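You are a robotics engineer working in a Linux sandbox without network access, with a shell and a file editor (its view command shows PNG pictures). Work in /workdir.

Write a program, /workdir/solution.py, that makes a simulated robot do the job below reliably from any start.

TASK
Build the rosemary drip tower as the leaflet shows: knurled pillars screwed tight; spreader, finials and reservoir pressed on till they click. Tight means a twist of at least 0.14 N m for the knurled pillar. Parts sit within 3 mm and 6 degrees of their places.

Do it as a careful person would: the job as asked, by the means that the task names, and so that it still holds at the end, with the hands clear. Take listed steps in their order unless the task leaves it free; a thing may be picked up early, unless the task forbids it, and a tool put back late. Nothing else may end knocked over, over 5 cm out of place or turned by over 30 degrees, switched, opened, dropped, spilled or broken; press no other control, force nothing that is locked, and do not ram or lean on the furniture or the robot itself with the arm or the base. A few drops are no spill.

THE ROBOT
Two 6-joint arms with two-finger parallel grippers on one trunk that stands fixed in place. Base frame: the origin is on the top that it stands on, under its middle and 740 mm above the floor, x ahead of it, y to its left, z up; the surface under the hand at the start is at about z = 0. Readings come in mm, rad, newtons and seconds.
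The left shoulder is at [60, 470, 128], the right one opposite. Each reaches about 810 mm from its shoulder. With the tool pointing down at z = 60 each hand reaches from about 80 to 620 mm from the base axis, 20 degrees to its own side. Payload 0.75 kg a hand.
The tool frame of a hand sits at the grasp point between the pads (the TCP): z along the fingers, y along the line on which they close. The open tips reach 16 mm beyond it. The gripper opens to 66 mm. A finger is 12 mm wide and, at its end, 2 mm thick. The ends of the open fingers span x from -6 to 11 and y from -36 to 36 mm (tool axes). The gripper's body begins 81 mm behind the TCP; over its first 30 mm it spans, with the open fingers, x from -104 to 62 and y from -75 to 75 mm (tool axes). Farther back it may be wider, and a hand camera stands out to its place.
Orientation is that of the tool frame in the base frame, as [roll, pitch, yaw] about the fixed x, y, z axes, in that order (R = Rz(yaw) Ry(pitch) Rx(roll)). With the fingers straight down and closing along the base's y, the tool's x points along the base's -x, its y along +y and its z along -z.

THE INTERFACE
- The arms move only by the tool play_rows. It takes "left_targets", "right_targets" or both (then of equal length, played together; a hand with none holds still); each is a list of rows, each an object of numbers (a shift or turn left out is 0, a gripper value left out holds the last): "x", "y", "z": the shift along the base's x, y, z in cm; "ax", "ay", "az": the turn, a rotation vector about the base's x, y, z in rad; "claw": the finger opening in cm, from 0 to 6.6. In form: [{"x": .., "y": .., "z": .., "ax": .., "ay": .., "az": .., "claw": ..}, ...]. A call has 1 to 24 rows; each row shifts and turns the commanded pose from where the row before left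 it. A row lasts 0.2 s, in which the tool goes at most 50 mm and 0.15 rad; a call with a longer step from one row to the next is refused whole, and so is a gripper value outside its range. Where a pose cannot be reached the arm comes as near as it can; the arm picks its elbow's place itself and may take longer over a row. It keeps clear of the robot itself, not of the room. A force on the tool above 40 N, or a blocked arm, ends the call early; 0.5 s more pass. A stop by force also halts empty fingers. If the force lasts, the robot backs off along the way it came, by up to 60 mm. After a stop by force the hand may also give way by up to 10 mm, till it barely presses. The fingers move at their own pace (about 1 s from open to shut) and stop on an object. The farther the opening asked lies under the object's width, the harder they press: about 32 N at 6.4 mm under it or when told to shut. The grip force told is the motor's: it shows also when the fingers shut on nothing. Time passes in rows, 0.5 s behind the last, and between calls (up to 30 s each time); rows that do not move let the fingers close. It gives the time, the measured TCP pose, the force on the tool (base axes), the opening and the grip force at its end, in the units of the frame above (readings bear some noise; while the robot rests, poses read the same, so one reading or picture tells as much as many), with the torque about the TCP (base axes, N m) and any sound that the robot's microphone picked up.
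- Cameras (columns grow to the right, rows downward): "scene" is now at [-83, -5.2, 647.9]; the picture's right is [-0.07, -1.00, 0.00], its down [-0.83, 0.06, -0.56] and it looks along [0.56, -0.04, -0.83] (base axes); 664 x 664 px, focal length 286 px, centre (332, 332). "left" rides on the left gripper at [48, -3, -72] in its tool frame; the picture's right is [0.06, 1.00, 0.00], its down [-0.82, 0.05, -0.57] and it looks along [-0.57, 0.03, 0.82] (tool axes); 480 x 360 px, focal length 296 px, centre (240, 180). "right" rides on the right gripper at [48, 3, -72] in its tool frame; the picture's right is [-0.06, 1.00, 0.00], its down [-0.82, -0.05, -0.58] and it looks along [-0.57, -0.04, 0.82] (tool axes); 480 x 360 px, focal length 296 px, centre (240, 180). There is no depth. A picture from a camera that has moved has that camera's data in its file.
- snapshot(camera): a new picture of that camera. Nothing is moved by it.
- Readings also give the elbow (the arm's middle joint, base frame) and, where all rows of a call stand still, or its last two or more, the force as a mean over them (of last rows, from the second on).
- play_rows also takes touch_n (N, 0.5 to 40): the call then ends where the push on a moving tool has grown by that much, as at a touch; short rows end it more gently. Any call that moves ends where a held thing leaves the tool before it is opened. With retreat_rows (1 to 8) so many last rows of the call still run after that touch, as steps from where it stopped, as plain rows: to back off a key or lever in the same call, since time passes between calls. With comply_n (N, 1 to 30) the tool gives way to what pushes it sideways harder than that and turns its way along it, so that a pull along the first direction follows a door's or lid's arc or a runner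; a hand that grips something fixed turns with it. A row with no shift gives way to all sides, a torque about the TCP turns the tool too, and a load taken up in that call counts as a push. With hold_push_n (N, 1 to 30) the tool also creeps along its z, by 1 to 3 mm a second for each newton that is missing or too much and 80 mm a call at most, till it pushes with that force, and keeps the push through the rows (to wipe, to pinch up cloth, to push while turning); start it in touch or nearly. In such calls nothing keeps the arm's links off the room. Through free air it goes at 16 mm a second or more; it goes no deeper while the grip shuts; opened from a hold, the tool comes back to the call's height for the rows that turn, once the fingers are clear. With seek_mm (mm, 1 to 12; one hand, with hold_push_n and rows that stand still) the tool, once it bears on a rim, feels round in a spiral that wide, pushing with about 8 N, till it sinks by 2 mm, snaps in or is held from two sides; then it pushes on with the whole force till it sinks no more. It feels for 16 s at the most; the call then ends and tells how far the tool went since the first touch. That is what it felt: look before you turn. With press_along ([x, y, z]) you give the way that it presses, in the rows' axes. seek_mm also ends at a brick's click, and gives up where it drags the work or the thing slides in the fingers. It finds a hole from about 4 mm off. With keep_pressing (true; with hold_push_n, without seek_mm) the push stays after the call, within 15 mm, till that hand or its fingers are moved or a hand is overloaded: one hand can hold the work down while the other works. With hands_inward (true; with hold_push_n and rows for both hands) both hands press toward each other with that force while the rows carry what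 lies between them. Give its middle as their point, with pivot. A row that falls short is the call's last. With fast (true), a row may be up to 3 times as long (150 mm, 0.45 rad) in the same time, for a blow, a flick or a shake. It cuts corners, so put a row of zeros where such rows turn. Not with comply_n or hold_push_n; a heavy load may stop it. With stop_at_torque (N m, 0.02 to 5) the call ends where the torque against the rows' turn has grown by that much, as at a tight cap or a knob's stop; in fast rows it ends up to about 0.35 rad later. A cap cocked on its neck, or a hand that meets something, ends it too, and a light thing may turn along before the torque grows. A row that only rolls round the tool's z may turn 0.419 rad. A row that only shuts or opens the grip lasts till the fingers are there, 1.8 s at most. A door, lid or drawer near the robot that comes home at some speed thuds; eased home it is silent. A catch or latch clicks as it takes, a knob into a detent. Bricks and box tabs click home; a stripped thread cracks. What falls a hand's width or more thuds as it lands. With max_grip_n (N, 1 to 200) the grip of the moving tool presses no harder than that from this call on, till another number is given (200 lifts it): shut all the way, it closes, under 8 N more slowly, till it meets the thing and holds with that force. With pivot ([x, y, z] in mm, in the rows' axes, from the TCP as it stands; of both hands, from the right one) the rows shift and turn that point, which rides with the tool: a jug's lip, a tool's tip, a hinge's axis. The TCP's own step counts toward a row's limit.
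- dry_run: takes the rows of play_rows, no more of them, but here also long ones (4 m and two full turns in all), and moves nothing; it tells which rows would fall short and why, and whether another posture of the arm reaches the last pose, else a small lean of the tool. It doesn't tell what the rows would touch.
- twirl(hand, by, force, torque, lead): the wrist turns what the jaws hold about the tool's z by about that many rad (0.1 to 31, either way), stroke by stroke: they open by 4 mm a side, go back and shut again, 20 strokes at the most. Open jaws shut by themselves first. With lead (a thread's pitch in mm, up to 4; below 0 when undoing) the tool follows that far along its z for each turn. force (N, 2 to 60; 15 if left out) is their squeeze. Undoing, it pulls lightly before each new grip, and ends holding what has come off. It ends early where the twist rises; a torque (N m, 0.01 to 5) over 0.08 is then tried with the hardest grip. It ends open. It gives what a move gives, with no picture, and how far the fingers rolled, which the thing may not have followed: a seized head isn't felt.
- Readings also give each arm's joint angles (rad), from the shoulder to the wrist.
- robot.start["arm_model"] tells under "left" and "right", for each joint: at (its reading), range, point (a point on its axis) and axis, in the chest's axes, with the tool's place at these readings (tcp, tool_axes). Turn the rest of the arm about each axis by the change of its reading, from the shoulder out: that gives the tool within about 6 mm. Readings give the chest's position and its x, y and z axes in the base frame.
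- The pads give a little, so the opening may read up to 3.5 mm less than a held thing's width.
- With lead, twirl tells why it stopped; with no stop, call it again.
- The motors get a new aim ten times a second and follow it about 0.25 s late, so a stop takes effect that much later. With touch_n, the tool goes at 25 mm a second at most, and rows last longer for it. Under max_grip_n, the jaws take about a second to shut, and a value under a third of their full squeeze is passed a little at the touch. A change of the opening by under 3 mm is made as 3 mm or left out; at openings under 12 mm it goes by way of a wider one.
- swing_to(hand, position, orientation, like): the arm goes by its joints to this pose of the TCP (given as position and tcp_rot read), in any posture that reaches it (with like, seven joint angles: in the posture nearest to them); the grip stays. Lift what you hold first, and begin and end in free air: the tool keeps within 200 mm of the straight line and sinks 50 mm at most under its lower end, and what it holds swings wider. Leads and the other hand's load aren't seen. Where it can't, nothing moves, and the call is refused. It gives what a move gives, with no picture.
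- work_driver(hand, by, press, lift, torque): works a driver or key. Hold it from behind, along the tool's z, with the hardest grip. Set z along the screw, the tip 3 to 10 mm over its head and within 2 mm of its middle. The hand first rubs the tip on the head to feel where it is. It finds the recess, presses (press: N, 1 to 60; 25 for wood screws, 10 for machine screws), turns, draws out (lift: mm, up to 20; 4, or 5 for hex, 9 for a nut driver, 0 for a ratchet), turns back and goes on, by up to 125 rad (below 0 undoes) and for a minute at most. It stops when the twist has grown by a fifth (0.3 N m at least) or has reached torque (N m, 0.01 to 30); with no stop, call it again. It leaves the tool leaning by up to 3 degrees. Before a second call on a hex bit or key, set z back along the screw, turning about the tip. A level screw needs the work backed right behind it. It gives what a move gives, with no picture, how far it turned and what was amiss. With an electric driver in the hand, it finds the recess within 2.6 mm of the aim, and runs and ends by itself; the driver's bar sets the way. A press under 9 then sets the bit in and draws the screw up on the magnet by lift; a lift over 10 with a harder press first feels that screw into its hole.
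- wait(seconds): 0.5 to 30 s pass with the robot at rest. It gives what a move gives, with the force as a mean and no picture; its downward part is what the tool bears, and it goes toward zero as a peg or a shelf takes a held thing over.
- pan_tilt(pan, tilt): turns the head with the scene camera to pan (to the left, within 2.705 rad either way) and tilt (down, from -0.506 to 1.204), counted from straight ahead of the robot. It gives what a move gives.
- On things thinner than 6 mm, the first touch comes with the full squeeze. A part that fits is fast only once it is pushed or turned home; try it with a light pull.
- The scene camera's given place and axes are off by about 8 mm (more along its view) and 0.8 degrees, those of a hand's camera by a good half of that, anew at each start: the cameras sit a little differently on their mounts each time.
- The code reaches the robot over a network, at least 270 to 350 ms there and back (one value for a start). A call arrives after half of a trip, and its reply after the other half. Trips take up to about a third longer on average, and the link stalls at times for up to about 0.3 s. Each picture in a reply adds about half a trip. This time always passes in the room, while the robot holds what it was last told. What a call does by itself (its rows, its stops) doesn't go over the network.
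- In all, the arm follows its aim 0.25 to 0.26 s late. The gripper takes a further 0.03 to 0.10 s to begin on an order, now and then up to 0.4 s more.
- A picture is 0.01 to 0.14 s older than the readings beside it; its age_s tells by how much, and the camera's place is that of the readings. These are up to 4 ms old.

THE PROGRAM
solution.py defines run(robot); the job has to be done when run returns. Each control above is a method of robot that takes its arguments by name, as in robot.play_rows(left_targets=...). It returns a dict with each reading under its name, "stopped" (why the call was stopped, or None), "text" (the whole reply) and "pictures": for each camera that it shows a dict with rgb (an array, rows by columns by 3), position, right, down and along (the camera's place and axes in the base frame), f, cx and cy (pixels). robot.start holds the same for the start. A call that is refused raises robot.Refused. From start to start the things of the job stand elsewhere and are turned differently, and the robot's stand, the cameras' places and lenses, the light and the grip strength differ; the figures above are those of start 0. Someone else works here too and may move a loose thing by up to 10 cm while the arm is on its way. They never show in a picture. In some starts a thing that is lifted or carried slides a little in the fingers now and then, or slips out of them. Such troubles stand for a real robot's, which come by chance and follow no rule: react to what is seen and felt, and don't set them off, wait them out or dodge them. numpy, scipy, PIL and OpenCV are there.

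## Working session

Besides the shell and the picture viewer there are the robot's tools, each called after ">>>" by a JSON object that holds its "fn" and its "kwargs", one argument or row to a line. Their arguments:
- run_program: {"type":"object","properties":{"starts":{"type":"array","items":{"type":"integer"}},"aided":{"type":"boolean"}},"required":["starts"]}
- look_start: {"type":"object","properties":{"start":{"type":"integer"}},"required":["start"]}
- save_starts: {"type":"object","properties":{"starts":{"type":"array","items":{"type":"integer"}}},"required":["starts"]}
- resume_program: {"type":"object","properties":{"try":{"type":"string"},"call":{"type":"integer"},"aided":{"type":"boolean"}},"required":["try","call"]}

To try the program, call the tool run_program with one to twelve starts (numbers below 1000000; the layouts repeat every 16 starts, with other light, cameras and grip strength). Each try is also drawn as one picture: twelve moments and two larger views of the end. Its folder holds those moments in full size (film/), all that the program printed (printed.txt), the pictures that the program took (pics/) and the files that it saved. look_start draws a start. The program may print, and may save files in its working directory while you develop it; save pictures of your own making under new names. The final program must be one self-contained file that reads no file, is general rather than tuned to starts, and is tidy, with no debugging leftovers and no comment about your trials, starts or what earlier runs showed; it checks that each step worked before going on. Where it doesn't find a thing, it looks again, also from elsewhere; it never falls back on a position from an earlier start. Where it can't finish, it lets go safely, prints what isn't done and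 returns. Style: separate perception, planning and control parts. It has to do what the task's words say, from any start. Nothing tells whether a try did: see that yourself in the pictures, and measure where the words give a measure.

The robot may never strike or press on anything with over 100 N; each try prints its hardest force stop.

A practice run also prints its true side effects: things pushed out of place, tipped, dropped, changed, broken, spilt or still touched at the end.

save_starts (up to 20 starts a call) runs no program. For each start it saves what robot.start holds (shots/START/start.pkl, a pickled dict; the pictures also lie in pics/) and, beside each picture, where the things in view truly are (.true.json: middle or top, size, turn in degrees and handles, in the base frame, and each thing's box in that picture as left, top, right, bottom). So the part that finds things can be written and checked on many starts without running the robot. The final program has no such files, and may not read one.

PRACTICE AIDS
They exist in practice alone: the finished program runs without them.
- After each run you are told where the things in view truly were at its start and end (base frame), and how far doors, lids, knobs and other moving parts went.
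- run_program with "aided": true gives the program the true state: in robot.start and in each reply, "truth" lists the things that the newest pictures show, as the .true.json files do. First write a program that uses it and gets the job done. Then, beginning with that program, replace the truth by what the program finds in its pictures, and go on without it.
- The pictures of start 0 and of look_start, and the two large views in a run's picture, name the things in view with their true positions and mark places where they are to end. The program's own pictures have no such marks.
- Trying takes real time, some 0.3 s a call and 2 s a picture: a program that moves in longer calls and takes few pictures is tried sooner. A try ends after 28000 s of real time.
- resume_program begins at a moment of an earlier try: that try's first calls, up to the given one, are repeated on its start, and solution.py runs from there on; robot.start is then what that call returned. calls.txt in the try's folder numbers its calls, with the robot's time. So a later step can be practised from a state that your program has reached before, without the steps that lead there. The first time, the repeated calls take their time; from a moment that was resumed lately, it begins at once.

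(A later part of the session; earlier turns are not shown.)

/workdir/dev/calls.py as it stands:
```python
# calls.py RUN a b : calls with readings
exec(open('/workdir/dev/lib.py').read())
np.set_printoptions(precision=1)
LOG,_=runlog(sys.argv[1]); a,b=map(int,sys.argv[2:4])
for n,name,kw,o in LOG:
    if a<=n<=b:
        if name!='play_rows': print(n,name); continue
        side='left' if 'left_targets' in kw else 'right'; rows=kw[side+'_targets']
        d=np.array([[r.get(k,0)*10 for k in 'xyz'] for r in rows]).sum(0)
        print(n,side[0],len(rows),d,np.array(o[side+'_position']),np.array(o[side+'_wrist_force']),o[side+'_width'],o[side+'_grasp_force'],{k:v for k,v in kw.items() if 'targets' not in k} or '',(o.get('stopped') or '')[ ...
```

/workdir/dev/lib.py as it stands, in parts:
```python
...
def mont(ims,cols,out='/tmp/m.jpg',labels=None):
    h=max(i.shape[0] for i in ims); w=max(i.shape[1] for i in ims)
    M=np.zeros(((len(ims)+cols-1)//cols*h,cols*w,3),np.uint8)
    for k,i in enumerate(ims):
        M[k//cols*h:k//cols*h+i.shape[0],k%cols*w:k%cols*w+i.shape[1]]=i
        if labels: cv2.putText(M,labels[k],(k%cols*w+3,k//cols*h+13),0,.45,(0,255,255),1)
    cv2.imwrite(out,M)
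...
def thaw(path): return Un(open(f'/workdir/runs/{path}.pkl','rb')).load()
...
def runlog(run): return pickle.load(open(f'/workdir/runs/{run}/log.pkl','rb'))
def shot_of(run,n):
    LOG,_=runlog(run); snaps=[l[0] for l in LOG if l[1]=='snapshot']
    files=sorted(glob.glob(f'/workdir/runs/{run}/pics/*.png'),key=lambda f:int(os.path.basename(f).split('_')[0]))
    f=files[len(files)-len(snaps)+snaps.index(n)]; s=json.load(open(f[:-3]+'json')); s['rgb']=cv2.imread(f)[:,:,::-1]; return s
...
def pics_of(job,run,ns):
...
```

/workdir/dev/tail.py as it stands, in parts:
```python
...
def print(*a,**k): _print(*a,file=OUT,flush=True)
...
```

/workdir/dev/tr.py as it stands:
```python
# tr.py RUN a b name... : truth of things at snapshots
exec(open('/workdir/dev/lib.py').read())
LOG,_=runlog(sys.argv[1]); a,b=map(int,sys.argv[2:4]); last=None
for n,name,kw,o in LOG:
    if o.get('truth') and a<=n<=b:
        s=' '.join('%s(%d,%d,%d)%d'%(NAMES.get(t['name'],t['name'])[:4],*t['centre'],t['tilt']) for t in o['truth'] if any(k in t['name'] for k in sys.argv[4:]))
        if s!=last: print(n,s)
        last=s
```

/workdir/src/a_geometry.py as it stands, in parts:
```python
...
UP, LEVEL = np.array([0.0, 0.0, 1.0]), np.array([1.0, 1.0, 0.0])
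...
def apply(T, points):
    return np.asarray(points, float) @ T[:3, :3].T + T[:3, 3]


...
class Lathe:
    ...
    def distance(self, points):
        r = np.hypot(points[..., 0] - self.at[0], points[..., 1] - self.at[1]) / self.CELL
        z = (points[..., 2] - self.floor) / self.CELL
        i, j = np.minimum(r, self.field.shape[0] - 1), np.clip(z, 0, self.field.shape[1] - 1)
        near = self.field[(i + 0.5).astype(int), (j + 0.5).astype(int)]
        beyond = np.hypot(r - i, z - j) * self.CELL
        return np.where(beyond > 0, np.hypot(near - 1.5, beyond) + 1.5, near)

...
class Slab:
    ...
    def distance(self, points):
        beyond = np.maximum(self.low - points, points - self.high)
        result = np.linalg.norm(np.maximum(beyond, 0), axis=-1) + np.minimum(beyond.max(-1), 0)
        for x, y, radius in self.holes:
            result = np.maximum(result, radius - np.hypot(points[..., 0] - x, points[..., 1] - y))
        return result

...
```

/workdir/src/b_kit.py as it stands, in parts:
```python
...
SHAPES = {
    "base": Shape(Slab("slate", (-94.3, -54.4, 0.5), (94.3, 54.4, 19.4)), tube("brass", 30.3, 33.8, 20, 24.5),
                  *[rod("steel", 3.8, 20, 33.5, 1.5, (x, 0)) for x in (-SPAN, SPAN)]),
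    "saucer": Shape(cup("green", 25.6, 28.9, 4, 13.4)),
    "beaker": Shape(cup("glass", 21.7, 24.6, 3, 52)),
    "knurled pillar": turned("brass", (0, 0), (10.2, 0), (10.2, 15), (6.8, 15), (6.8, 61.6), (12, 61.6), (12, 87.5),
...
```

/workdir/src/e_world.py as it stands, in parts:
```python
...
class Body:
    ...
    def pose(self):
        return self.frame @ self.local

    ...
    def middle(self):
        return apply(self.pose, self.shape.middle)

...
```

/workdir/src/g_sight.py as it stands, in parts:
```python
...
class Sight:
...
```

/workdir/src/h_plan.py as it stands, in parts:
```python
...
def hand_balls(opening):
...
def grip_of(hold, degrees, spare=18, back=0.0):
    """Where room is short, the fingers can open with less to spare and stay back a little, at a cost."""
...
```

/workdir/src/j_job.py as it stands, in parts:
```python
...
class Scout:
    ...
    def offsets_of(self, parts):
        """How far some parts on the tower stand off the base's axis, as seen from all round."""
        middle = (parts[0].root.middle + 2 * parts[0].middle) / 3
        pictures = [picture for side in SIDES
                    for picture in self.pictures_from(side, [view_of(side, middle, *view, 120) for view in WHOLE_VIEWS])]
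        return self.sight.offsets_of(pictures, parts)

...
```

>>> {"fn": "run_program", "kwargs": {
  "starts": [28,29,31,34,36,39],
  "aided": true
}}

```text
start 28: the program ran to its end; ended at 1754 s after 1185 calls; force stops 0; side effects: none; picture: runs/033_start28/film.png
truly, at the start (base frame, mm): tower base middle [211.0, -20.0, 17.0], turned 167.0 degrees; drip saucer middle [325.0, -292.0, 7.0], turned 38.0 degrees; beaker middle [157.0, -165.0, 26.0], turned 124.0 degrees; plain pillar middle [420.0, 105.0, 58.0], turned -90.0 degrees; plain pillar middle [345.0, 105.0, 58.0], turned -90.0 degrees; dark shelf middle [371.0, -51.0, 16.0], turned -91.0 degrees; pale shelf middle [447.0, -52.0, 16.0], turned -91.0 degrees; herb chamber middle [366.0, -396.0, 31.0], turned -122.0 degrees; stem filter middle [170.0, -247.0, 35.0], turned -12.0 degrees; rosemary basket middle [140.0, 240.0, 19.0], turned 66.0 degrees; drip nozzle middle [455.0, -315.0, 46.0], turned -90.0 degrees; sealing ring middle [183.0, 323.0, 4.0], turned 90.0 degrees; reservoir lid middle [639.0, -341.0, 8.0], turned 40.0 degrees; vent stopper middle [455.0, -375.0, 41.0], turned -90.0 degrees; knurled pillar middle [420.0, 245.0, 63.0], turned -90.0 degrees; finial middle [420.0, 59.0, 11.0], turned 0.0 degrees
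truly, at the end (base frame, mm): tower base middle [211.0, -20.0, 17.0], turned 167.0 degrees; drip saucer middle [211.0, -19.0, 27.0], turned 87.0 degrees; beaker middle [212.0, -20.0, 51.0], turned 126.0 degrees; plain pillar middle [145.0, -5.0, 166.0], turned -135.0 degrees; plain pillar middle [277.0, -35.0, 166.0], turned -105.0 degrees; dark shelf middle [212.0, -20.0, 112.0], turned 167.0 degrees; pale shelf middle [211.0, -20.0, 202.0], turned -13.0 degrees; herb chamber middle [212.0, -20.0, 115.0], turned -150.0 degrees; stem filter middle [212.0, -20.0, 132.0], turned -12.0 degrees; rosemary basket middle [212.0, -20.0, 139.0], turned 66.0 degrees; drip nozzle middle [211.0, -20.0, 212.0], turned -45.0 degrees; sealing ring middle [211.0, -20.0, 220.0], turned -38.0 degrees; reservoir lid middle [212.0, -20.0, 280.0], turned 71.0 degrees; vent stopper middle [212.0, -20.0, 288.0], turned -45.0 degrees; knurled pillar middle [277.0, -35.0, 75.0], turned -120.0 degrees; finial middle [277.0, -35.0, 217.0], turned -29.0 degrees
cpu 63 calls 1185 The tower is built.

start 29: the program ran to its end; ended at 2070 s after 1370 calls; force stops 0; side effects: none; picture: runs/033_start29/film.png
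truly, at the start (base frame, mm): tower base middle [287.0, -105.0, 17.0], turned -91.0 degrees; drip saucer middle [146.0, -173.0, 7.0], turned -177.0 degrees; beaker middle [297.0, -549.0, 26.0], turned -91.0 degrees; plain pillar middle [428.0, 47.0, 58.0], turned -92.0 degrees; plain pillar middle [353.0, 49.0, 58.0], turned -92.0 degrees; dark shelf middle [404.0, -110.0, 16.0], turned -90.0 degrees; pale shelf middle [480.0, -110.0, 16.0], turned -90.0 degrees; herb chamber middle [258.0, -278.0, 31.0], turned -173.0 degrees; stem filter middle [375.0, -272.0, 35.0], turned -165.0 degrees; rosemary basket middle [534.0, 269.0, 19.0], turned 29.0 degrees; drip nozzle middle [467.0, -406.0, 46.0], turned -90.0 degrees; sealing ring middle [137.0, 203.0, 4.0], turned 80.0 degrees; reservoir lid middle [216.0, -383.0, 8.0], turned 77.0 degrees; vent stopper middle [467.0, -466.0, 41.0], turned -90.0 degrees; knurled pillar middle [432.0, 187.0, 63.0], turned -92.0 degrees; finial middle [196.0, 123.0, 11.0], turned 165.0 degrees
truly, at the end (base frame, mm): tower base middle [286.0, -107.0, 17.0], turned -91.0 degrees; drip saucer middle [287.0, -108.0, 27.0], turned 169.0 degrees; beaker middle [287.0, -107.0, 51.0], turned -16.0 degrees; plain pillar middle [288.0, -39.0, 166.0], turned -120.0 degrees; plain pillar middle [286.0, -175.0, 166.0], turned -67.0 degrees; dark shelf middle [287.0, -108.0, 112.0], turned -91.0 degrees; pale shelf middle [287.0, -108.0, 202.0], turned -91.0 degrees; herb chamber middle [287.0, -107.0, 115.0], turned -113.0 degrees; rosemary basket middle [287.0, -106.0, 139.0], turned -48.0 degrees; drip nozzle middle [289.0, -108.0, 212.0], turned -46.0 degrees; reservoir lid middle [279.0, -110.0, 287.0], turned 130.0 degrees;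 knurled pillar middle [285.0, -175.0, 75.0], turned -161.0 degrees; finial middle [286.0, -175.0, 217.0], turned 150.0 degrees; knurled pillar middle [288.0, -39.0, 75.0], turned -119.0 degrees; finial middle [288.0, -39.0, 217.0], turned -116.0 degrees; spreader disc middle [287.0, -107.0, 163.0], turned 160.0 degrees
cpu 67 calls 1370 The tower is built.

start 31: the program ran to its end; ended at 1977 s after 1300 calls; force stops 0; side effects: none; picture: runs/033_start31/film.png
truly, at the start (base frame, mm): tower base middle [265.0, -4.0, 17.0], turned 92.0 degrees; drip saucer middle [305.0, -475.0, 7.0], turned -34.0 degrees; beaker middle [377.0, -232.0, 26.0], turned 171.0 degrees; plain pillar middle [420.0, 155.0, 58.0], turned -90.0 degrees; plain pillar middle [345.0, 155.0, 58.0], turned -90.0 degrees; dark shelf middle [381.0, 15.0, 16.0], turned -97.0 degrees; pale shelf middle [456.0, 6.0, 16.0], turned -97.0 degrees; herb chamber middle [160.0, -272.0, 31.0], turned 161.0 degrees; stem filter middle [278.0, -171.0, 35.0], turned -124.0 degrees; rosemary basket middle [515.0, 336.0, 19.0], turned 44.0 degrees; drip nozzle middle [465.0, -276.0, 46.0], turned -96.0 degrees; sealing ring middle [313.0, 295.0, 12.0], turned -113.0 degrees; reservoir lid middle [186.0, -167.0, 8.0], turned 131.0 degrees; vent stopper middle [459.0, -336.0, 41.0], turned -96.0 degrees; knurled pillar middle [420.0, 295.0, 63.0], turned -90.0 degrees; finial middle [114.0, 16.0, 11.0], turned -55.0 degrees
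truly, at the end (base frame, mm): tower base middle [264.0, -4.0, 17.0], turned 92.0 degrees; drip saucer middle [264.0, -3.0, 27.0], turned 41.0 degrees; beaker middle [264.0, -4.0, 51.0], turned -159.0 degrees; plain pillar middle [262.0, 63.0, 166.0], turned -105.0 degrees; plain pillar middle [267.0, -72.0, 166.0], turned -135.0 degrees; dark shelf middle [264.0, -4.0, 112.0], turned -88.0 degrees; pale shelf middle [264.0, -4.0, 202.0], turned -88.0 degrees; herb chamber middle [264.0, -5.0, 115.0], turned -170.0 degrees; rosemary basket middle [263.0, -3.0, 139.0], turned 0.0 degrees; drip nozzle middle [263.0, -3.0, 212.0], turned -51.0 degrees; sealing ring middle [263.0, -4.0, 220.0], turned -158.0 degrees; reservoir lid middle [260.0, -3.0, 283.0], turned -168.0 degrees; vent stopper middle [261.0, -3.0, 291.0], turned 9.0 degrees; knurled pillar middle [267.0, -72.0, 75.0], turned -134.0 degrees; finial middle [267.0, -72.0, 217.0], turned -9.0 degrees; knurled pillar middle [262.0, 64.0, 75.0], turned -120.0 degrees
cpu 65 calls 1300 The tower is built.

start 34: the program ran to its end; ended at 2114 s after 1452 calls; force stops 1, the hardest at 40 N; side effects: none; picture: runs/033_start34/film.png
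truly, at the start (base frame, mm): tower base middle [216.0, -88.0, 17.0], turned -90.0 degrees; drip saucer middle [88.0, -157.0, 7.0], turned -86.0 degrees; beaker middle [324.0, -410.0, 26.0], turned 54.0 degrees; plain pillar middle [370.0, 55.0, 58.0], turned -90.0 degrees; plain pillar middle [295.0, 55.0, 58.0], turned -90.0 degrees; dark shelf middle [338.0, -139.0, 16.0], turned -88.0 degrees; pale shelf middle [414.0, -135.0, 16.0], turned -88.0 degrees; herb chamber middle [519.0, -393.0, 31.0], turned 133.0 degrees; stem filter middle [278.0, -550.0, 35.0], turned 143.0 degrees; rosemary basket middle [478.0, 173.0, 19.0], turned 142.0 degrees; drip nozzle middle [405.0, -365.0, 46.0], turned -90.0 degrees; sealing ring middle [152.0, 226.0, 4.0], turned -169.0 degrees; reservoir lid middle [118.0, -313.0, 8.0], turned -90.0 degrees; vent stopper middle [405.0, -425.0, 41.0], turned -90.0 degrees; knurled pillar middle [370.0, 195.0, 63.0], turned -90.0 degrees; finial middle [80.0, 140.0, 11.0], turned -141.0 degrees
truly, at the end (base frame, mm): tower base middle [215.0, -89.0, 17.0], turned -91.0 degrees; drip saucer middle [215.0, -88.0, 27.0], turned -103.0 degrees; beaker middle [215.0, -87.0, 51.0], turned 114.0 degrees; plain pillar middle [216.0, -21.0, 166.0], turned -120.0 degrees; plain pillar middle [213.0, -157.0, 166.0], turned -104.0 degrees; dark shelf middle [215.0, -88.0, 112.0], turned -91.0 degrees; pale shelf middle [214.0, -89.0, 202.0], turned 89.0 degrees; herb chamber middle [216.0, -88.0, 115.0], turned 119.0 degrees; stem filter middle [215.0, -88.0, 132.0], turned -140.0 degrees; rosemary basket middle [215.0, -88.0, 139.0], turned 95.0 degrees; drip nozzle middle [214.0, -90.0, 212.0], turned -30.0 degrees; sealing ring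 middle [214.0, -90.0, 220.0], turned 104.0 degrees; reservoir lid middle [213.0, -89.0, 280.0], turned 152.0 degrees; vent stopper middle [214.0, -89.0, 288.0], turned -15.0 degrees; knurled pillar middle [214.0, -157.0, 75.0], turned -135.0 degrees; finial middle [213.0, -157.0, 217.0], turned 145.0 degrees
cpu 74 calls 1452 The tower is built.

start 36: the program ran to its end; ended at 2076 s after 1341 calls; force stops 1, the hardest at 40 N; side effects: none; picture: runs/033_start36/film.png
truly, at the start (base frame, mm): tower base middle [269.0, 11.0, 17.0], turned -98.0 degrees; drip saucer middle [227.0, -187.0, 7.0], turned 77.0 degrees; beaker middle [281.0, -371.0, 26.0], turned 177.0 degrees; plain pillar middle [420.0, 205.0, 58.0], turned -90.0 degrees; plain pillar middle [345.0, 205.0, 58.0], turned -90.0 degrees; dark shelf middle [393.0, 46.0, 16.0], turned -86.0 degrees; pale shelf middle [469.0, 51.0, 16.0], turned -86.0 degrees; herb chamber middle [349.0, -202.0, 31.0], turned -3.0 degrees; stem filter middle [536.0, -349.0, 35.0], turned 63.0 degrees; rosemary basket middle [506.0, 381.0, 19.0], turned 144.0 degrees; drip nozzle middle [434.0, -189.0, 46.0], turned -96.0 degrees; sealing ring middle [473.0, 191.0, 4.0], turned -34.0 degrees; reservoir lid middle [561.0, -252.0, 8.0], turned 31.0 degrees; vent stopper middle [428.0, -248.0, 41.0], turned -96.0 degrees; knurled pillar middle [420.0, 345.0, 63.0], turned -90.0 degrees; finial middle [174.0, 158.0, 11.0], turned 76.0 degrees
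truly, at the end (base frame, mm): tower base middle [268.0, 11.0, 17.0], turned -98.0 degrees; drip saucer middle [270.0, 11.0, 27.0], turned 77.0 degrees; beaker middle [270.0, 10.0, 51.0], turned -153.0 degrees; plain pillar middle [278.0, 78.0, 166.0], turned -104.0 degrees; plain pillar middle [259.0, -56.0, 166.0], turned -134.0 degrees; dark shelf middle [269.0, 10.0, 112.0], turned -98.0 degrees; pale shelf middle [268.0, 12.0, 202.0], turned -98.0 degrees; herb chamber middle [269.0, 10.0, 115.0], turned 25.0 degrees; rosemary basket middle [270.0, 11.0, 139.0], turned 104.0 degrees; drip nozzle middle [267.0, 12.0, 212.0], turned -67.0 degrees; sealing ring middle [268.0, 12.0, 220.0], turned -96.0 degrees; reservoir lid middle [266.0, 12.0, 280.0], turned 80.0 degrees; vent stopper middle [266.0, 12.0, 288.0], turned -48.0 degrees; knurled pillar middle [259.0, -57.0, 75.0], turned -135.0 degrees; finial middle [278.0, 78.0, 217.0], turned 89.0 degrees; knurled pillar middle [278.0, 78.0, 75.0], turned -120.0 degrees
cpu 67 calls 1341 The tower is built.

start 39: the program ran to its end; ended at 1979 s after 1315 calls; force stops 1, the hardest at 40 N; side effects: none; picture: runs/033_start39/film.png
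truly, at the start (base frame, mm): tower base middle [189.0, 57.0, 17.0], turned 83.0 degrees; drip saucer middle [152.0, -115.0, 7.0], turned 81.0 degrees; beaker middle [70.0, -170.0, 26.0], turned 89.0 degrees; plain pillar middle [370.0, 205.0, 58.0], turned -90.0 degrees; plain pillar middle [295.0, 205.0, 58.0], turned -90.0 degrees; dark shelf middle [327.0, 66.0, 16.0], turned -98.0 degrees; pale shelf middle [402.0, 57.0, 16.0], turned -98.0 degrees; herb chamber middle [292.0, -228.0, 31.0], turned 100.0 degrees; stem filter middle [493.0, -280.0, 35.0], turned -154.0 degrees; rosemary basket middle [230.0, 317.0, 27.0], turned -68.0 degrees; drip nozzle middle [405.0, -198.0, 46.0], turned -94.0 degrees; sealing ring middle [461.0, 288.0, 4.0], turned 0.0 degrees; reservoir lid middle [102.0, -300.0, 8.0], turned 139.0 degrees; vent stopper middle [401.0, -258.0, 41.0], turned -94.0 degrees; knurled pillar middle [370.0, 345.0, 63.0], turned -90.0 degrees; finial middle [239.0, 396.0, 9.0], turned -4.0 degrees
truly, at the end (base frame, mm): tower base middle [189.0, 57.0, 17.0], turned 83.0 degrees; drip saucer middle [188.0, 57.0, 27.0], turned 96.0 degrees; beaker middle [187.0, 57.0, 51.0], turned 74.0 degrees; plain pillar middle [197.0, 125.0, 166.0], turned -120.0 degrees; plain pillar middle [180.0, -10.0, 166.0], turned -120.0 degrees; dark shelf middle [188.0, 57.0, 112.0], turned -97.0 degrees; pale shelf middle [189.0, 58.0, 202.0], turned -97.0 degrees; herb chamber middle [188.0, 56.0, 115.0], turned 144.0 degrees; rosemary basket middle [188.0, 57.0, 139.0], turned -98.0 degrees; drip nozzle middle [190.0, 58.0, 212.0], turned -64.0 degrees; sealing ring middle [190.0, 57.0, 220.0], turned -13.0 degrees; reservoir lid middle [189.0, 57.0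, 280.0], turned 20.0 degrees; vent stopper middle [189.0, 57.0, 288.0], turned -93.0 degrees; knurled pillar middle [197.0, 125.0, 75.0], turned -135.0 degrees; finial middle [197.0, 125.0, 217.0], turned 150.0 degrees; knurled pillar middle [181.0, -10.0, 75.0], turned -120.0 degrees
cpu 67 calls 1315 The tower is built.
```

```bash
cd /workdir; for s in 28 29 31 34 36 39; do echo "# $s"; grep -E "plumb|shift|Trying|off the axis" runs/033_start$s/out.txt | cut -c1-170; done; for s in 29 31; do echo "# $s"; sed -n '/== stopper/,$p' runs/033_start$s/out.txt | grep -v "lower\|   press" | tail -32 | cut -c1-200; done
```

```text
# 28
  plumb [ 1.3  0.1  1.  -0.2] truth bask[1 0]
Trying again: stopped in row 6 (right hand): the held thing left the tool; the commanded pose is now the measured one.
  plumb [ 0.5  0.   0.6 -0.3  1.1 -0.3] truth lid[1 0] stop[1 0]
# 29
  plumb [ 1.8 -1.4  1.2 -0.8] truth bask[ 1 -1]
  shift [-1.5  1.1 -0. ] width 33.8 miss [-0.2  0.3  1.1] across [-0.9 -0.5  0. ]
  shifted [0.2 0.5 0.2]
  plumb [0.8 0.5 0.2 1.2] truth bask[0 1]
Trying again: the ring is not where it should be.
  plumb [ 0.6 -1.3 -0.1 -1.   0.2 -1.5] truth lid[ 0 -2] stop[ 0 -2]
  shift [-0.2  1.3 -0. ] width 55.1 miss [ 0.4 -0.9  0.9] across [-0.5  0.9  0. ]
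  shifted [ 1.1  0.7 -0.2]
  plumb [1.7 0.4 1.  0.4 1.3 0. ] truth lid[1 0] stop[1 0]
  shift [-1.3 -0.3 -0. ] width 55.1 miss [-0.3  0.3 -0.3] across [-0.5  0.9  0. ]
  shifted [-0.1 -0.6 -0.1]
  plumb [ 0.8 -1.1  0.1 -1.3  0.4 -1.5] truth lid[-9 -4] stop[-9 -5]
  shift [-0.5  1.3 -0. ] width 54.7 miss [-0.1  0.6  0.4] across [-0.5  0.9  0. ]
  shifted [-0.4  0.  -0.5]
  plumb [ 0.2  0.2 -4.4  0.3 -4.   0. ] truth lid[-9 -3] stop[-10  -3]
  shift [ 2.8 -0.2 -0. ] width 55.5 miss [-0.2  0.2  0.5] across [-0.  1.  0.]
  shifted [ 0.1 -0.4 -0.3]
The reservoir may stand a little off the axis.
# 31
  plumb [ 0.1  0.6 -0.6  0.7] truth bask[-1  0]
  plumb [-0.6  0.8 -0.6  1.7 -1.   1.9] truth lid[-1  1] stop[-1  1]
  shift [ 0.7 -1.5 -0. ] width 54.8 miss [0.5 0.8 1. ] across [-1.  0. -0.]
  shifted [-0.4  0.3 -0.8]
  plumb [-0.6  0.9 -0.8  2.  -1.1  2.1] truth lid[-1  1] stop[-1  1]
  shift [ 0.8 -1.6 -0. ] width 55.0 miss [ 0.1 -0.5  1.3] across [ 1.   0.3 -0. ]
  shifted [-0.1 -0.4 -0.7]
  plumb [ 0.2 -0.  -1.   2.2 -1.4  2.4] truth lid[-3 -1] stop[-2 -1]
  shift [ 0.7 -1.6 -0. ] width 55.4 miss [-0.3  0.5  0.2] across [ 0.9  0.5 -0. ]
  shifted [-0.7  0.2 -0.4]
  plumb [-0.6  0.9 -2.8 -0.1  1.1 -3.3] truth lid[-4  0] stop[-3  0]
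  shift [ 0.7  0.8 -0. ] width 55.4 miss [-0.3 -0.6  1.3] across [-0.5  0.9 -0. ]
  shifted [-0.1 -0.3 -0.8]
The reservoir may stand a little off the axis.
# 34
  plumb [0.7 0.7 0.7 0.3] truth bask[0 0]
Trying again: stopped in row 1 (right hand): the held thing left the tool; the commanded pose is now the measured one.
  plumb [0.8 2.3 0.8 2.6 0.9 3.4] truth lid[0 2] stop[0 3]
  shift [-0.9 -2.8 -0. ] width 54.5 miss [ 0.   0.2 -0.3] across [-1.   0.3 -0. ]
  shifted [-0.   0.4 -0.8]
  plumb [-0.4 -0.2 -0.6  0.1 -0.3  0.9] truth lid[-2  0] stop[-1  0]
# 36
  plumb [ 0.6 -0.   1.2 -0.3] truth bask[1 0]
Trying again: the finial does not sit right.
  plumb [ 0.4 -0.2  0.2 -1.   0.4 -1.4] truth lid[ 0 -1] stop[ 1 -2]
  shift [-0.3  0.9 -0. ] width 55.2 miss [ 0.3 -0.2  0.7] across [ 1. -0. -0.]
  shifted [ 0.1 -0.3 -0.2]
  plumb [-0.2  1.4 -0.5  0.7 -0.3  0.5] truth lid[0 0] stop[0 0]
  shift [ 0.3 -0.8 -0. ] width 54.5 miss [-0.8 -0.2  0.1] across [-1.   0.3  0. ]
  shifted [-0.5 -0.1 -0.2]
  plumb [ 0.2 -0.7  0.1 -1.4  0.3 -1.9] truth lid[ 0 -2] stop[ 1 -2]
  shift [-0.2  1.3 -0. ] width 55.2 miss [ 0.1  0.3 -1. ] across [ 1.  0. -0.]
  shifted [-0.2  0.4 -0.9]
  plumb [-0.4  1.3 -0.4  0.7 -0.2  0.3] truth lid[0 0] stop[0 0]
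  shift [ 0.4 -0.8 -0. ] width 55.2 miss [-0.5  1.2 -0.3] across [ 1.   0.3 -0. ]
  shifted [-0.5 -0.1 -0. ]
The reservoir may stand a little off the axis.
# 39
  plumb [-1.3 -1.2 -1.1 -0.7] truth bask[-1 -1]
  shift [ 1.2  0.9 -0. ] width 34.4 miss [ 0.1 -0.9 -0.1] across [-1.   0.3 -0. ]
  shifted [-0.2 -0.5  0.8]
  plumb [-1.3 -1.1 -1.  -1. ] truth bask[-1 -1]
  shift [ 1.2  1.  -0. ] width 34.1 miss [ 0.5 -0.5 -0.5] across [-0.9  0.5 -0. ]
  shifted [ 0.4 -0.1  0.4]
  plumb [-0.7 -0.5 -1.  -0.6] truth bask[-1  0]
Trying again: row 2 (row 2: the arm would meet the robot's body; short by 4.0 mm and 0.0 rad).
Trying again: row 4 (row 4: the arm would meet the robot's body; short by 5.0 mm and 0.0 rad).
  plumb [-0.9  0.2 -1.4 -0.4 -1.8 -0.1] truth lid[-2  0] stop[-2  0]
  shift [ 1.4  0.1 -0. ] width 54.6 miss [-0.6  0.2  0. ] across [ 1.  -0.3  0. ]
  shifted [-0.2 -0.1  0.8]
  plumb [ 0.9  0.1  0.3 -0.5  0.  -0.1] truth lid[0 0] stop[0 0]
# 29
    aside [0.1 0.5]
    aside [0.2 0.8]
    look 1196 0.76/0.86 err [ 0.6  1.4 -0.9] tilt 0/1 z 277.0 pal65 dar29 res59 lid75
  seated [ 0.3 -0.3  1.3] 0.1
  press with right 8
    look 1198 0.74/0.93 err [ 0.5  1.6 -0.9] tilt 0/1 z 277.0 pal48 res44 lid78
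  lean 3 0.7 [0.8 0.2] [ 0.4  0.3 -0.7] [0]
  lean 3 0.72 [ 0.7 -0.1] [ 0.4  0.5 -0.8] [0]
  plumb [ 0.6 -1.3 -0.1 -1.   0.2 -1.5] truth lid[ 0 -2] stop[ 0 -2]
    look 1247 0.78/0.32  pal74 lid68
    look 1249 0.75/0.33  pal75 lid74
  shift [-0.2  1.3 -0. ] width 55.1 miss [ 0.4 -0.9  0.9] across [-0.5  0.9  0. ]
  shifted [ 1.1  0.7 -0.2]
  plumb [1.7 0.4 1.  0.4 1.3 0. ] truth lid[1 0] stop[1 0]
    look 1283 0.71/0.27  pal68 lid68
    look 1285 0.74/0.29  pal72 lid72
  shift [-1.3 -0.3 -0. ] width 55.1 miss [-0.3  0.3 -0.3] across [-0.5  0.9  0. ]
  shifted [-0.1 -0.6 -0.1]
  plumb [ 0.8 -1.1  0.1 -1.3  0.4 -1.5] truth lid[-9 -4] stop[-9 -5]
    look 1318 0.48/0.25  pal72 lid21
    look 1320 0.45/0.30  pal73 lid20
  shift [-0.5  1.3 -0. ] width 54.7 miss [-0.1  0.6  0.4] across [-0.5  0.9  0. ]
  shifted [-0.4  0.  -0.5]
  plumb [ 0.2  0.2 -4.4  0.3 -4.   0. ] truth lid[-9 -3] stop[-10  -3]
    look 1352 0.62/0.20  pal49 lid22
    look 1354 0.60/0.20  pal46 lid29
  shift [ 2.8 -0.2 -0. ] width 55.5 miss [-0.2  0.2  0.5] across [-0.  1.  0.]
  shifted [ 0.1 -0.4 -0.3]
The reservoir may stand a little off the axis.
The tower is built.
END base[0 0] sauc[ 1 -1] beak[1 0] shel[ 1 -1] shel[ 1 -1] cham[1 0] filt[1 0] bask[1 1] nozz[ 3 -1] ring[0 0] lid[-7 -3]/180 stop[-7 -3]/180
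The tower is built.
# 31
    aside [0.6 0.6]
    aside [-0.9 -1.2]
    look 1140 0.74/0.81 err [ 0.3 -0.1 -1. ] tilt 0/1 z 278.0 res58 lid82
  seated [0.  1.2 0.4] 0.2
  press with right 24
    look 1142 0.70/0.83 err [ 0.2  0.2 -0.9] tilt 0/1 z 278.0 lid90
  lean 3 0.76 [0.1 1.4] [ 0.2  0.6 -0.7] [0]
  lean 3 0.75 [0.  1.6] [ 0.3  0.7 -0.8] [0]
  plumb [-0.6  0.8 -0.6  1.7 -1.   1.9] truth lid[-1  1] stop[-1  1]
    look 1192 0.71/0.45  lid76 noz77
    look 1194 0.70/0.44  lid72 noz70 sto59
  shift [ 0.7 -1.5 -0. ] width 54.8 miss [0.5 0.8 1. ] across [-1.  0. -0.]
  shifted [-0.4  0.3 -0.8]
  plumb [-0.6  0.9 -0.8  2.  -1.1  2.1] truth lid[-1  1] stop[-1  1]
    look 1223 0.65/0.27  lid69
    look 1225 0.71/0.33  lid73 noz82 sto54
  shift [ 0.8 -1.6 -0. ] width 55.0 miss [ 0.1 -0.5  1.3] across [ 1.   0.3 -0. ]
  shifted [-0.1 -0.4 -0.7]
  plumb [ 0.2 -0.  -1.   2.2 -1.4  2.4] truth lid[-3 -1] stop[-2 -1]
    look 1250 0.70/0.34  pal66 lid19 noz75 sto64
    look 1252 0.69/0.33  pal69 lid19 noz79 sto33
  shift [ 0.7 -1.6 -0. ] width 55.4 miss [-0.3  0.5  0.2] across [ 0.9  0.5 -0. ]
  shifted [-0.7  0.2 -0.4]
  plumb [-0.6  0.9 -2.8 -0.1  1.1 -3.3] truth lid[-4  0] stop[-3  0]
    look 1286 0.80/0.22  pal68 lid22 sto38
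    look 1288 0.72/0.21  pal68 lid19 sto3
  shift [ 0.7  0.8 -0. ] width 55.4 miss [-0.3 -0.6  1.3] across [-0.5  0.9 -0. ]
  shifted [-0.1 -0.3 -0.8]
The reservoir may stand a little off the axis.
The tower is built.
END base[0 0] sauc[0 1] beak[0 0] shel[0 0] shel[0 0] cham[ 0 -1] filt[0 0] bask[-1  1] nozz[-1  1] ring[-1  0] lid[-4  1]/11 stop[-3  1]/11
The tower is built.
```

```bash
cd /workdir; python3 dev/calls.py 033_start29 1284 1300 | cut -c1-200; python3 dev/tr.py 033_start29 1280 1320 lid stopper reservoir nozzle; python3 - <<'E'
exec(open('/workdir/dev/lib.py').read())
ims=[];lab=[]
for run,a,b in (('033_start29',1283,1306),('033_start31',1223,1243)):
    ns=[l[0] for l in runlog(run)[0] if l[1]=='snapshot' and a<=l[0]<=b][:4]
    for n in ns[1:]: ims.append(shot_of(run,n)['rgb'][::-1,::-1,::-1].copy()); lab.append(str(n))
mont(ims,3,labels=lab)
E
```

```text
1284 r 5 [  6.4  -0.5 -21.8] [ 286.  -107.7  294.1] [ 8.3 15.8  9.4] 66.1 0.1   
1285 snapshot
1286 r 4 [  3.8   1.6 -19.8] [ 289.6 -106.1  274.8] [ 7.3 15.7  7.6] 66.1 0.1   
1287 r 1 [ 0.  -1.4 -0.5] [ 289.6 -108.4  273.7] [ 7.  15.   7.3] 66.1 0.2   
1288 r 1 [ 2.   4.3 -7.3] [ 290.5 -107.2  274.2] [1.3 1.9 4.3] 66.1 0.1   
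1289 r 1 [-0.7 -0.9 -2.2] [ 290.7 -108.1  272.9] [-1.7 -3.4  0.8] 66.1 0.0   
1290 r 1 [-0.7  0.9 -0.7] [ 290.5 -108.6  269.9] [-4.2 -8.9 -6.1] 66.1 0.0   
1291 r 1 [ 0.  -0.4  3.6] [ 290.6 -106.9  269.7] [3.7 5.1 3.5] 66.1 0.1   
1292 r 1 [0 0 0] [ 290.5 -106.8  269.7] [2.9 6.7 3.2] 55.1 27.8 {'max_grip_n': 200}  
1293 r 1 [0 0 0] [ 290.5 -106.9  269.7] [2.7 5.1 2.6] 55.1 27.7   
1294 r 1 [-2.1 -0.4  2.7] [ 290.4 -106.9  269.7] [ 3.7  5.9 -0.8] 55.1 27.7   
1295 r 1 [-0.4 -0.4  0.3] [ 288.7 -108.8  269.9] [-2.2 -6.9 -9.3] 55.1 27.9   
1296 r 1 [ 1.8  0.7 -0.4] [ 287.8 -108.4  269.8] [-3.3 -5.6 -7.1] 55.1 28.0   
1297 r 1 [0.1 0.6 0. ] [ 289.1 -108.4  270.4] [-2.5 -4.7 -4.7] 55.1 27.5   
1298 r 1 [-0.3  0.2 -0.7] [ 289.2 -108.3  270.5] [-2.  -4.5 -5.5] 55.1 27.9   
1299 r 1 [ 0.1  0.3 -0.1] [ 289.3 -108.   270.6] [-2.8 -4.8 -4.9] 54.7 27.9   
1300 r 1 [0 0 0] [ 289.6 -108.2  270.7] [-1.3 -3.9 -3.1] 65.7 0.1 {'max_grip_n': 200}  
1280 nozz(288,-107,212)0 lid(287,-107,280)0 stop(287,-107,288)0
1304 nozz(287,-108,212)0 lid(277,-111,287)180 stop(277,-112,279)180
```

View /tmp/m.jpg

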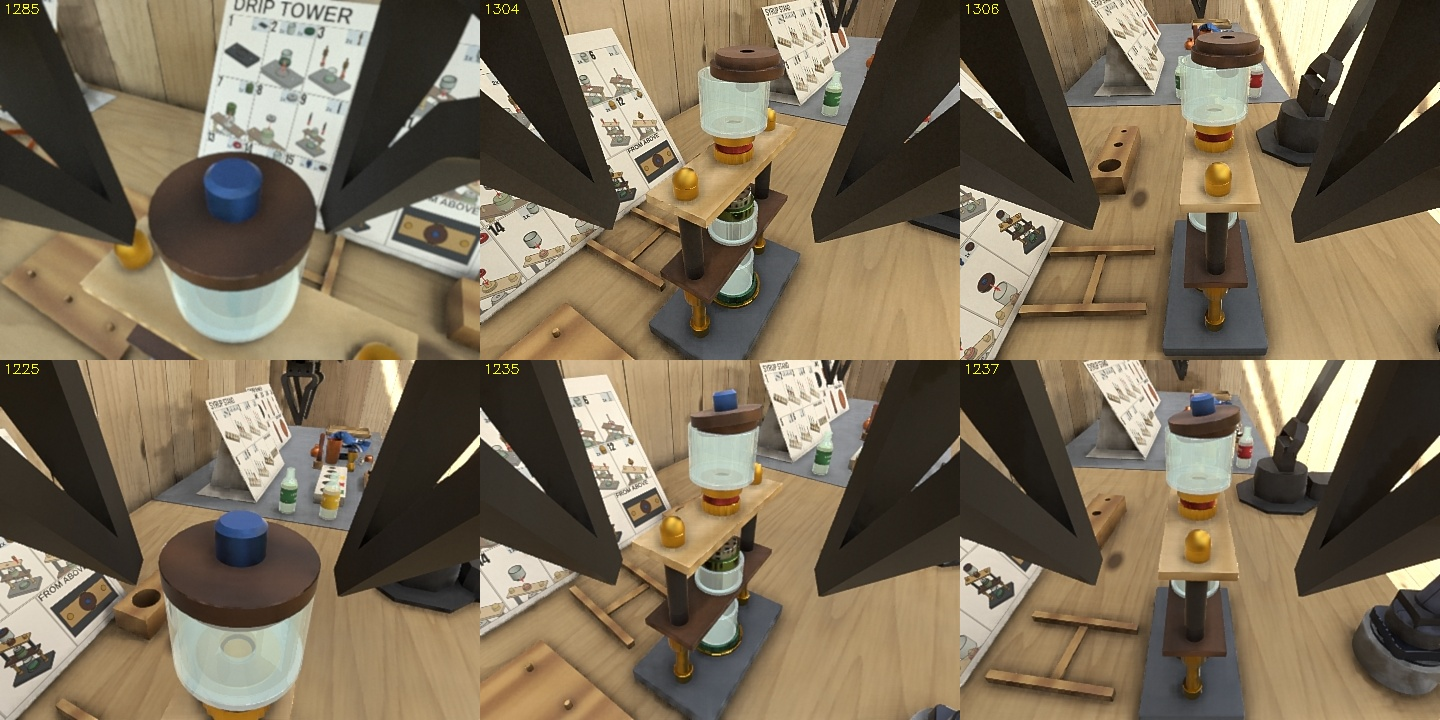

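```bash
cd /workdir; cat > /tmp/t.py <<'E'
exec(open('/workdir/dev/lib.py').read())
say=lambda *a:None
for low in (28,14):
    print(low,[(d,round(float((SHAPES['lid'].distance(apply(pose(-48*UP)@grip_of((56,0,low),d).tool,hand_balls(55)[:,:3]))-hand_balls(55)[:,3]).min()),1)) for d in (0,12,24,33,41,48,55,65,75)])
_t=Sight.track
def track(s,p,b,*a):
    m=_t(s,p,b,*a)
    if m: R.setdefault(b,[]).append((m.support,m.count))
    return m
Sight.track=track
for run in sorted(glob.glob('/workdir/runs/033*')):
    run=os.path.basename(run); ns=sorted(int(f.split('pl')[-1][:-4]) for f in glob.glob(f'/workdir/runs/{run}/pl*.pkl'))
    for n in ns[-3:] if run[-2:] in('29','31') else ns[-1:]:
        s,pn,parts=thaw(f'{run}/pl{n}'); import types
        j=types.SimpleNamespace(sight=s,world=s.world); pics=pics_of(j,run,pn); R={}
        o=s.offsets_of(pics,parts)
        print(run[-2:],n,len(pics),' '.join('%s%d/%d'%(b.kind[:3],100*np.average([r[0] for r in R[b]],weights=[r[1] for r in R[b]]),sum(r[1] for r in R[b])) for b in sorted(R,key=lambda b:b.middle[2])))
E
python3 /tmp/t.py
```

```text
28 [(0, -0.2), (12, -0.1), (24, -0.3), (33, -0.6), (41, -0.6), (48, -0.1), (55, 0.4), (65, 1.7), (75, 3.4)]
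14 [(0, 0.3), (12, 0.6), (24, 0.4), (33, 0.1), (41, 0.5), (48, 1.7), (55, 3.5), (65, 6.2), (75, 8.7)]
28 1183 6 bas61/1049 sau71/414 bea77/340 knu60/367 knu62/365 dar83/571 cha79/678 bas80/239 spr60/418 pla67/284 pla70/263 pal67/556 noz63/213 fin88/245 fin89/239 rin66/80 res82/817 lid68/697 sto68/240
29 1280 6 bas57/702 sau67/230 bea74/171 knu56/304 knu42/260 dar69/496 cha73/443 bas67/115 spr35/133 pla61/251 pla44/182 pal57/448 noz60/173 fin73/121 fin78/156 rin69/50 res68/659 lid67/586 sto67/200
29 1315 6 bas56/699 sau68/230 bea74/168 knu57/305 knu44/258 dar71/497 cha73/439 bas65/116 spr34/124 pla58/256 pla45/178 pal58/443 noz60/172 fin73/131 fin81/159 rin69/55 res68/685 lid25/593 sto5/203
29 1348 6 bas56/693 sau70/232 bea73/172 knu56/305 knu45/260 dar71/497 cha73/430 bas66/115 spr33/120 pla60/250 pla45/179 pal58/446 noz59/175 fin74/155 fin83/152 res70/703 lid33/612 sto4/202
31 1219 6 bas60/848 sau66/211 bea78/141 knu51/251 knu51/265 dar75/508 cha80/411 bas70/106 spr42/149 pla57/231 pla58/219 pal63/553 noz58/219 fin83/209 fin83/208 rin64/51 res78/856 lid64/698 sto58/226
31 1246 6 bas61/844 sau67/211 bea79/142 knu50/248 knu52/263 dar75/509 cha80/406 bas70/106 spr35/147 pla57/231 pla58/217 pal62/555 noz59/220 fin84/206 fin82/208 rin64/49 res81/872 lid37/696 sto34/239
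31 1283 6 bas62/851 sau64/211 bea78/142 knu50/249 knu53/266 dar75/509 cha81/408 bas69/108 spr38/151 pla59/219 pla57/231 pal62/553 noz60/217 fin83/206 fin85/208 rin63/52 res80/887 lid37/722 sto27/241
34 1450 6 bas57/823 sau57/236 bea77/158 knu53/283 knu48/275 dar71/514 cha74/437 bas74/122 spr51/192 pla48/227 pla63/243 pal60/535 noz60/209 fin83/218 fin78/164 rin73/16 res73/668 lid64/576 sto59/202
36 1318 6 bas56/722 sau60/235 bea75/138 knu49/249 knu49/253 dar69/532 cha78/405 bas70/111 spr29/155 pla49/207 pla53/214 pal59/545 noz60/213 fin78/208 fin80/202 rin59/60 res74/869 lid59/698 sto57/235
39 1313 6 bas59/731 sau68/243 bea79/153 knu53/247 knu46/255 dar77/500 cha81/419 bas70/130 spr45/137 pla55/208 pla59/222 pal67/555 noz63/218 fin83/206 fin86/201 rin67/74 res81/832 lid66/712 sto62/246
```

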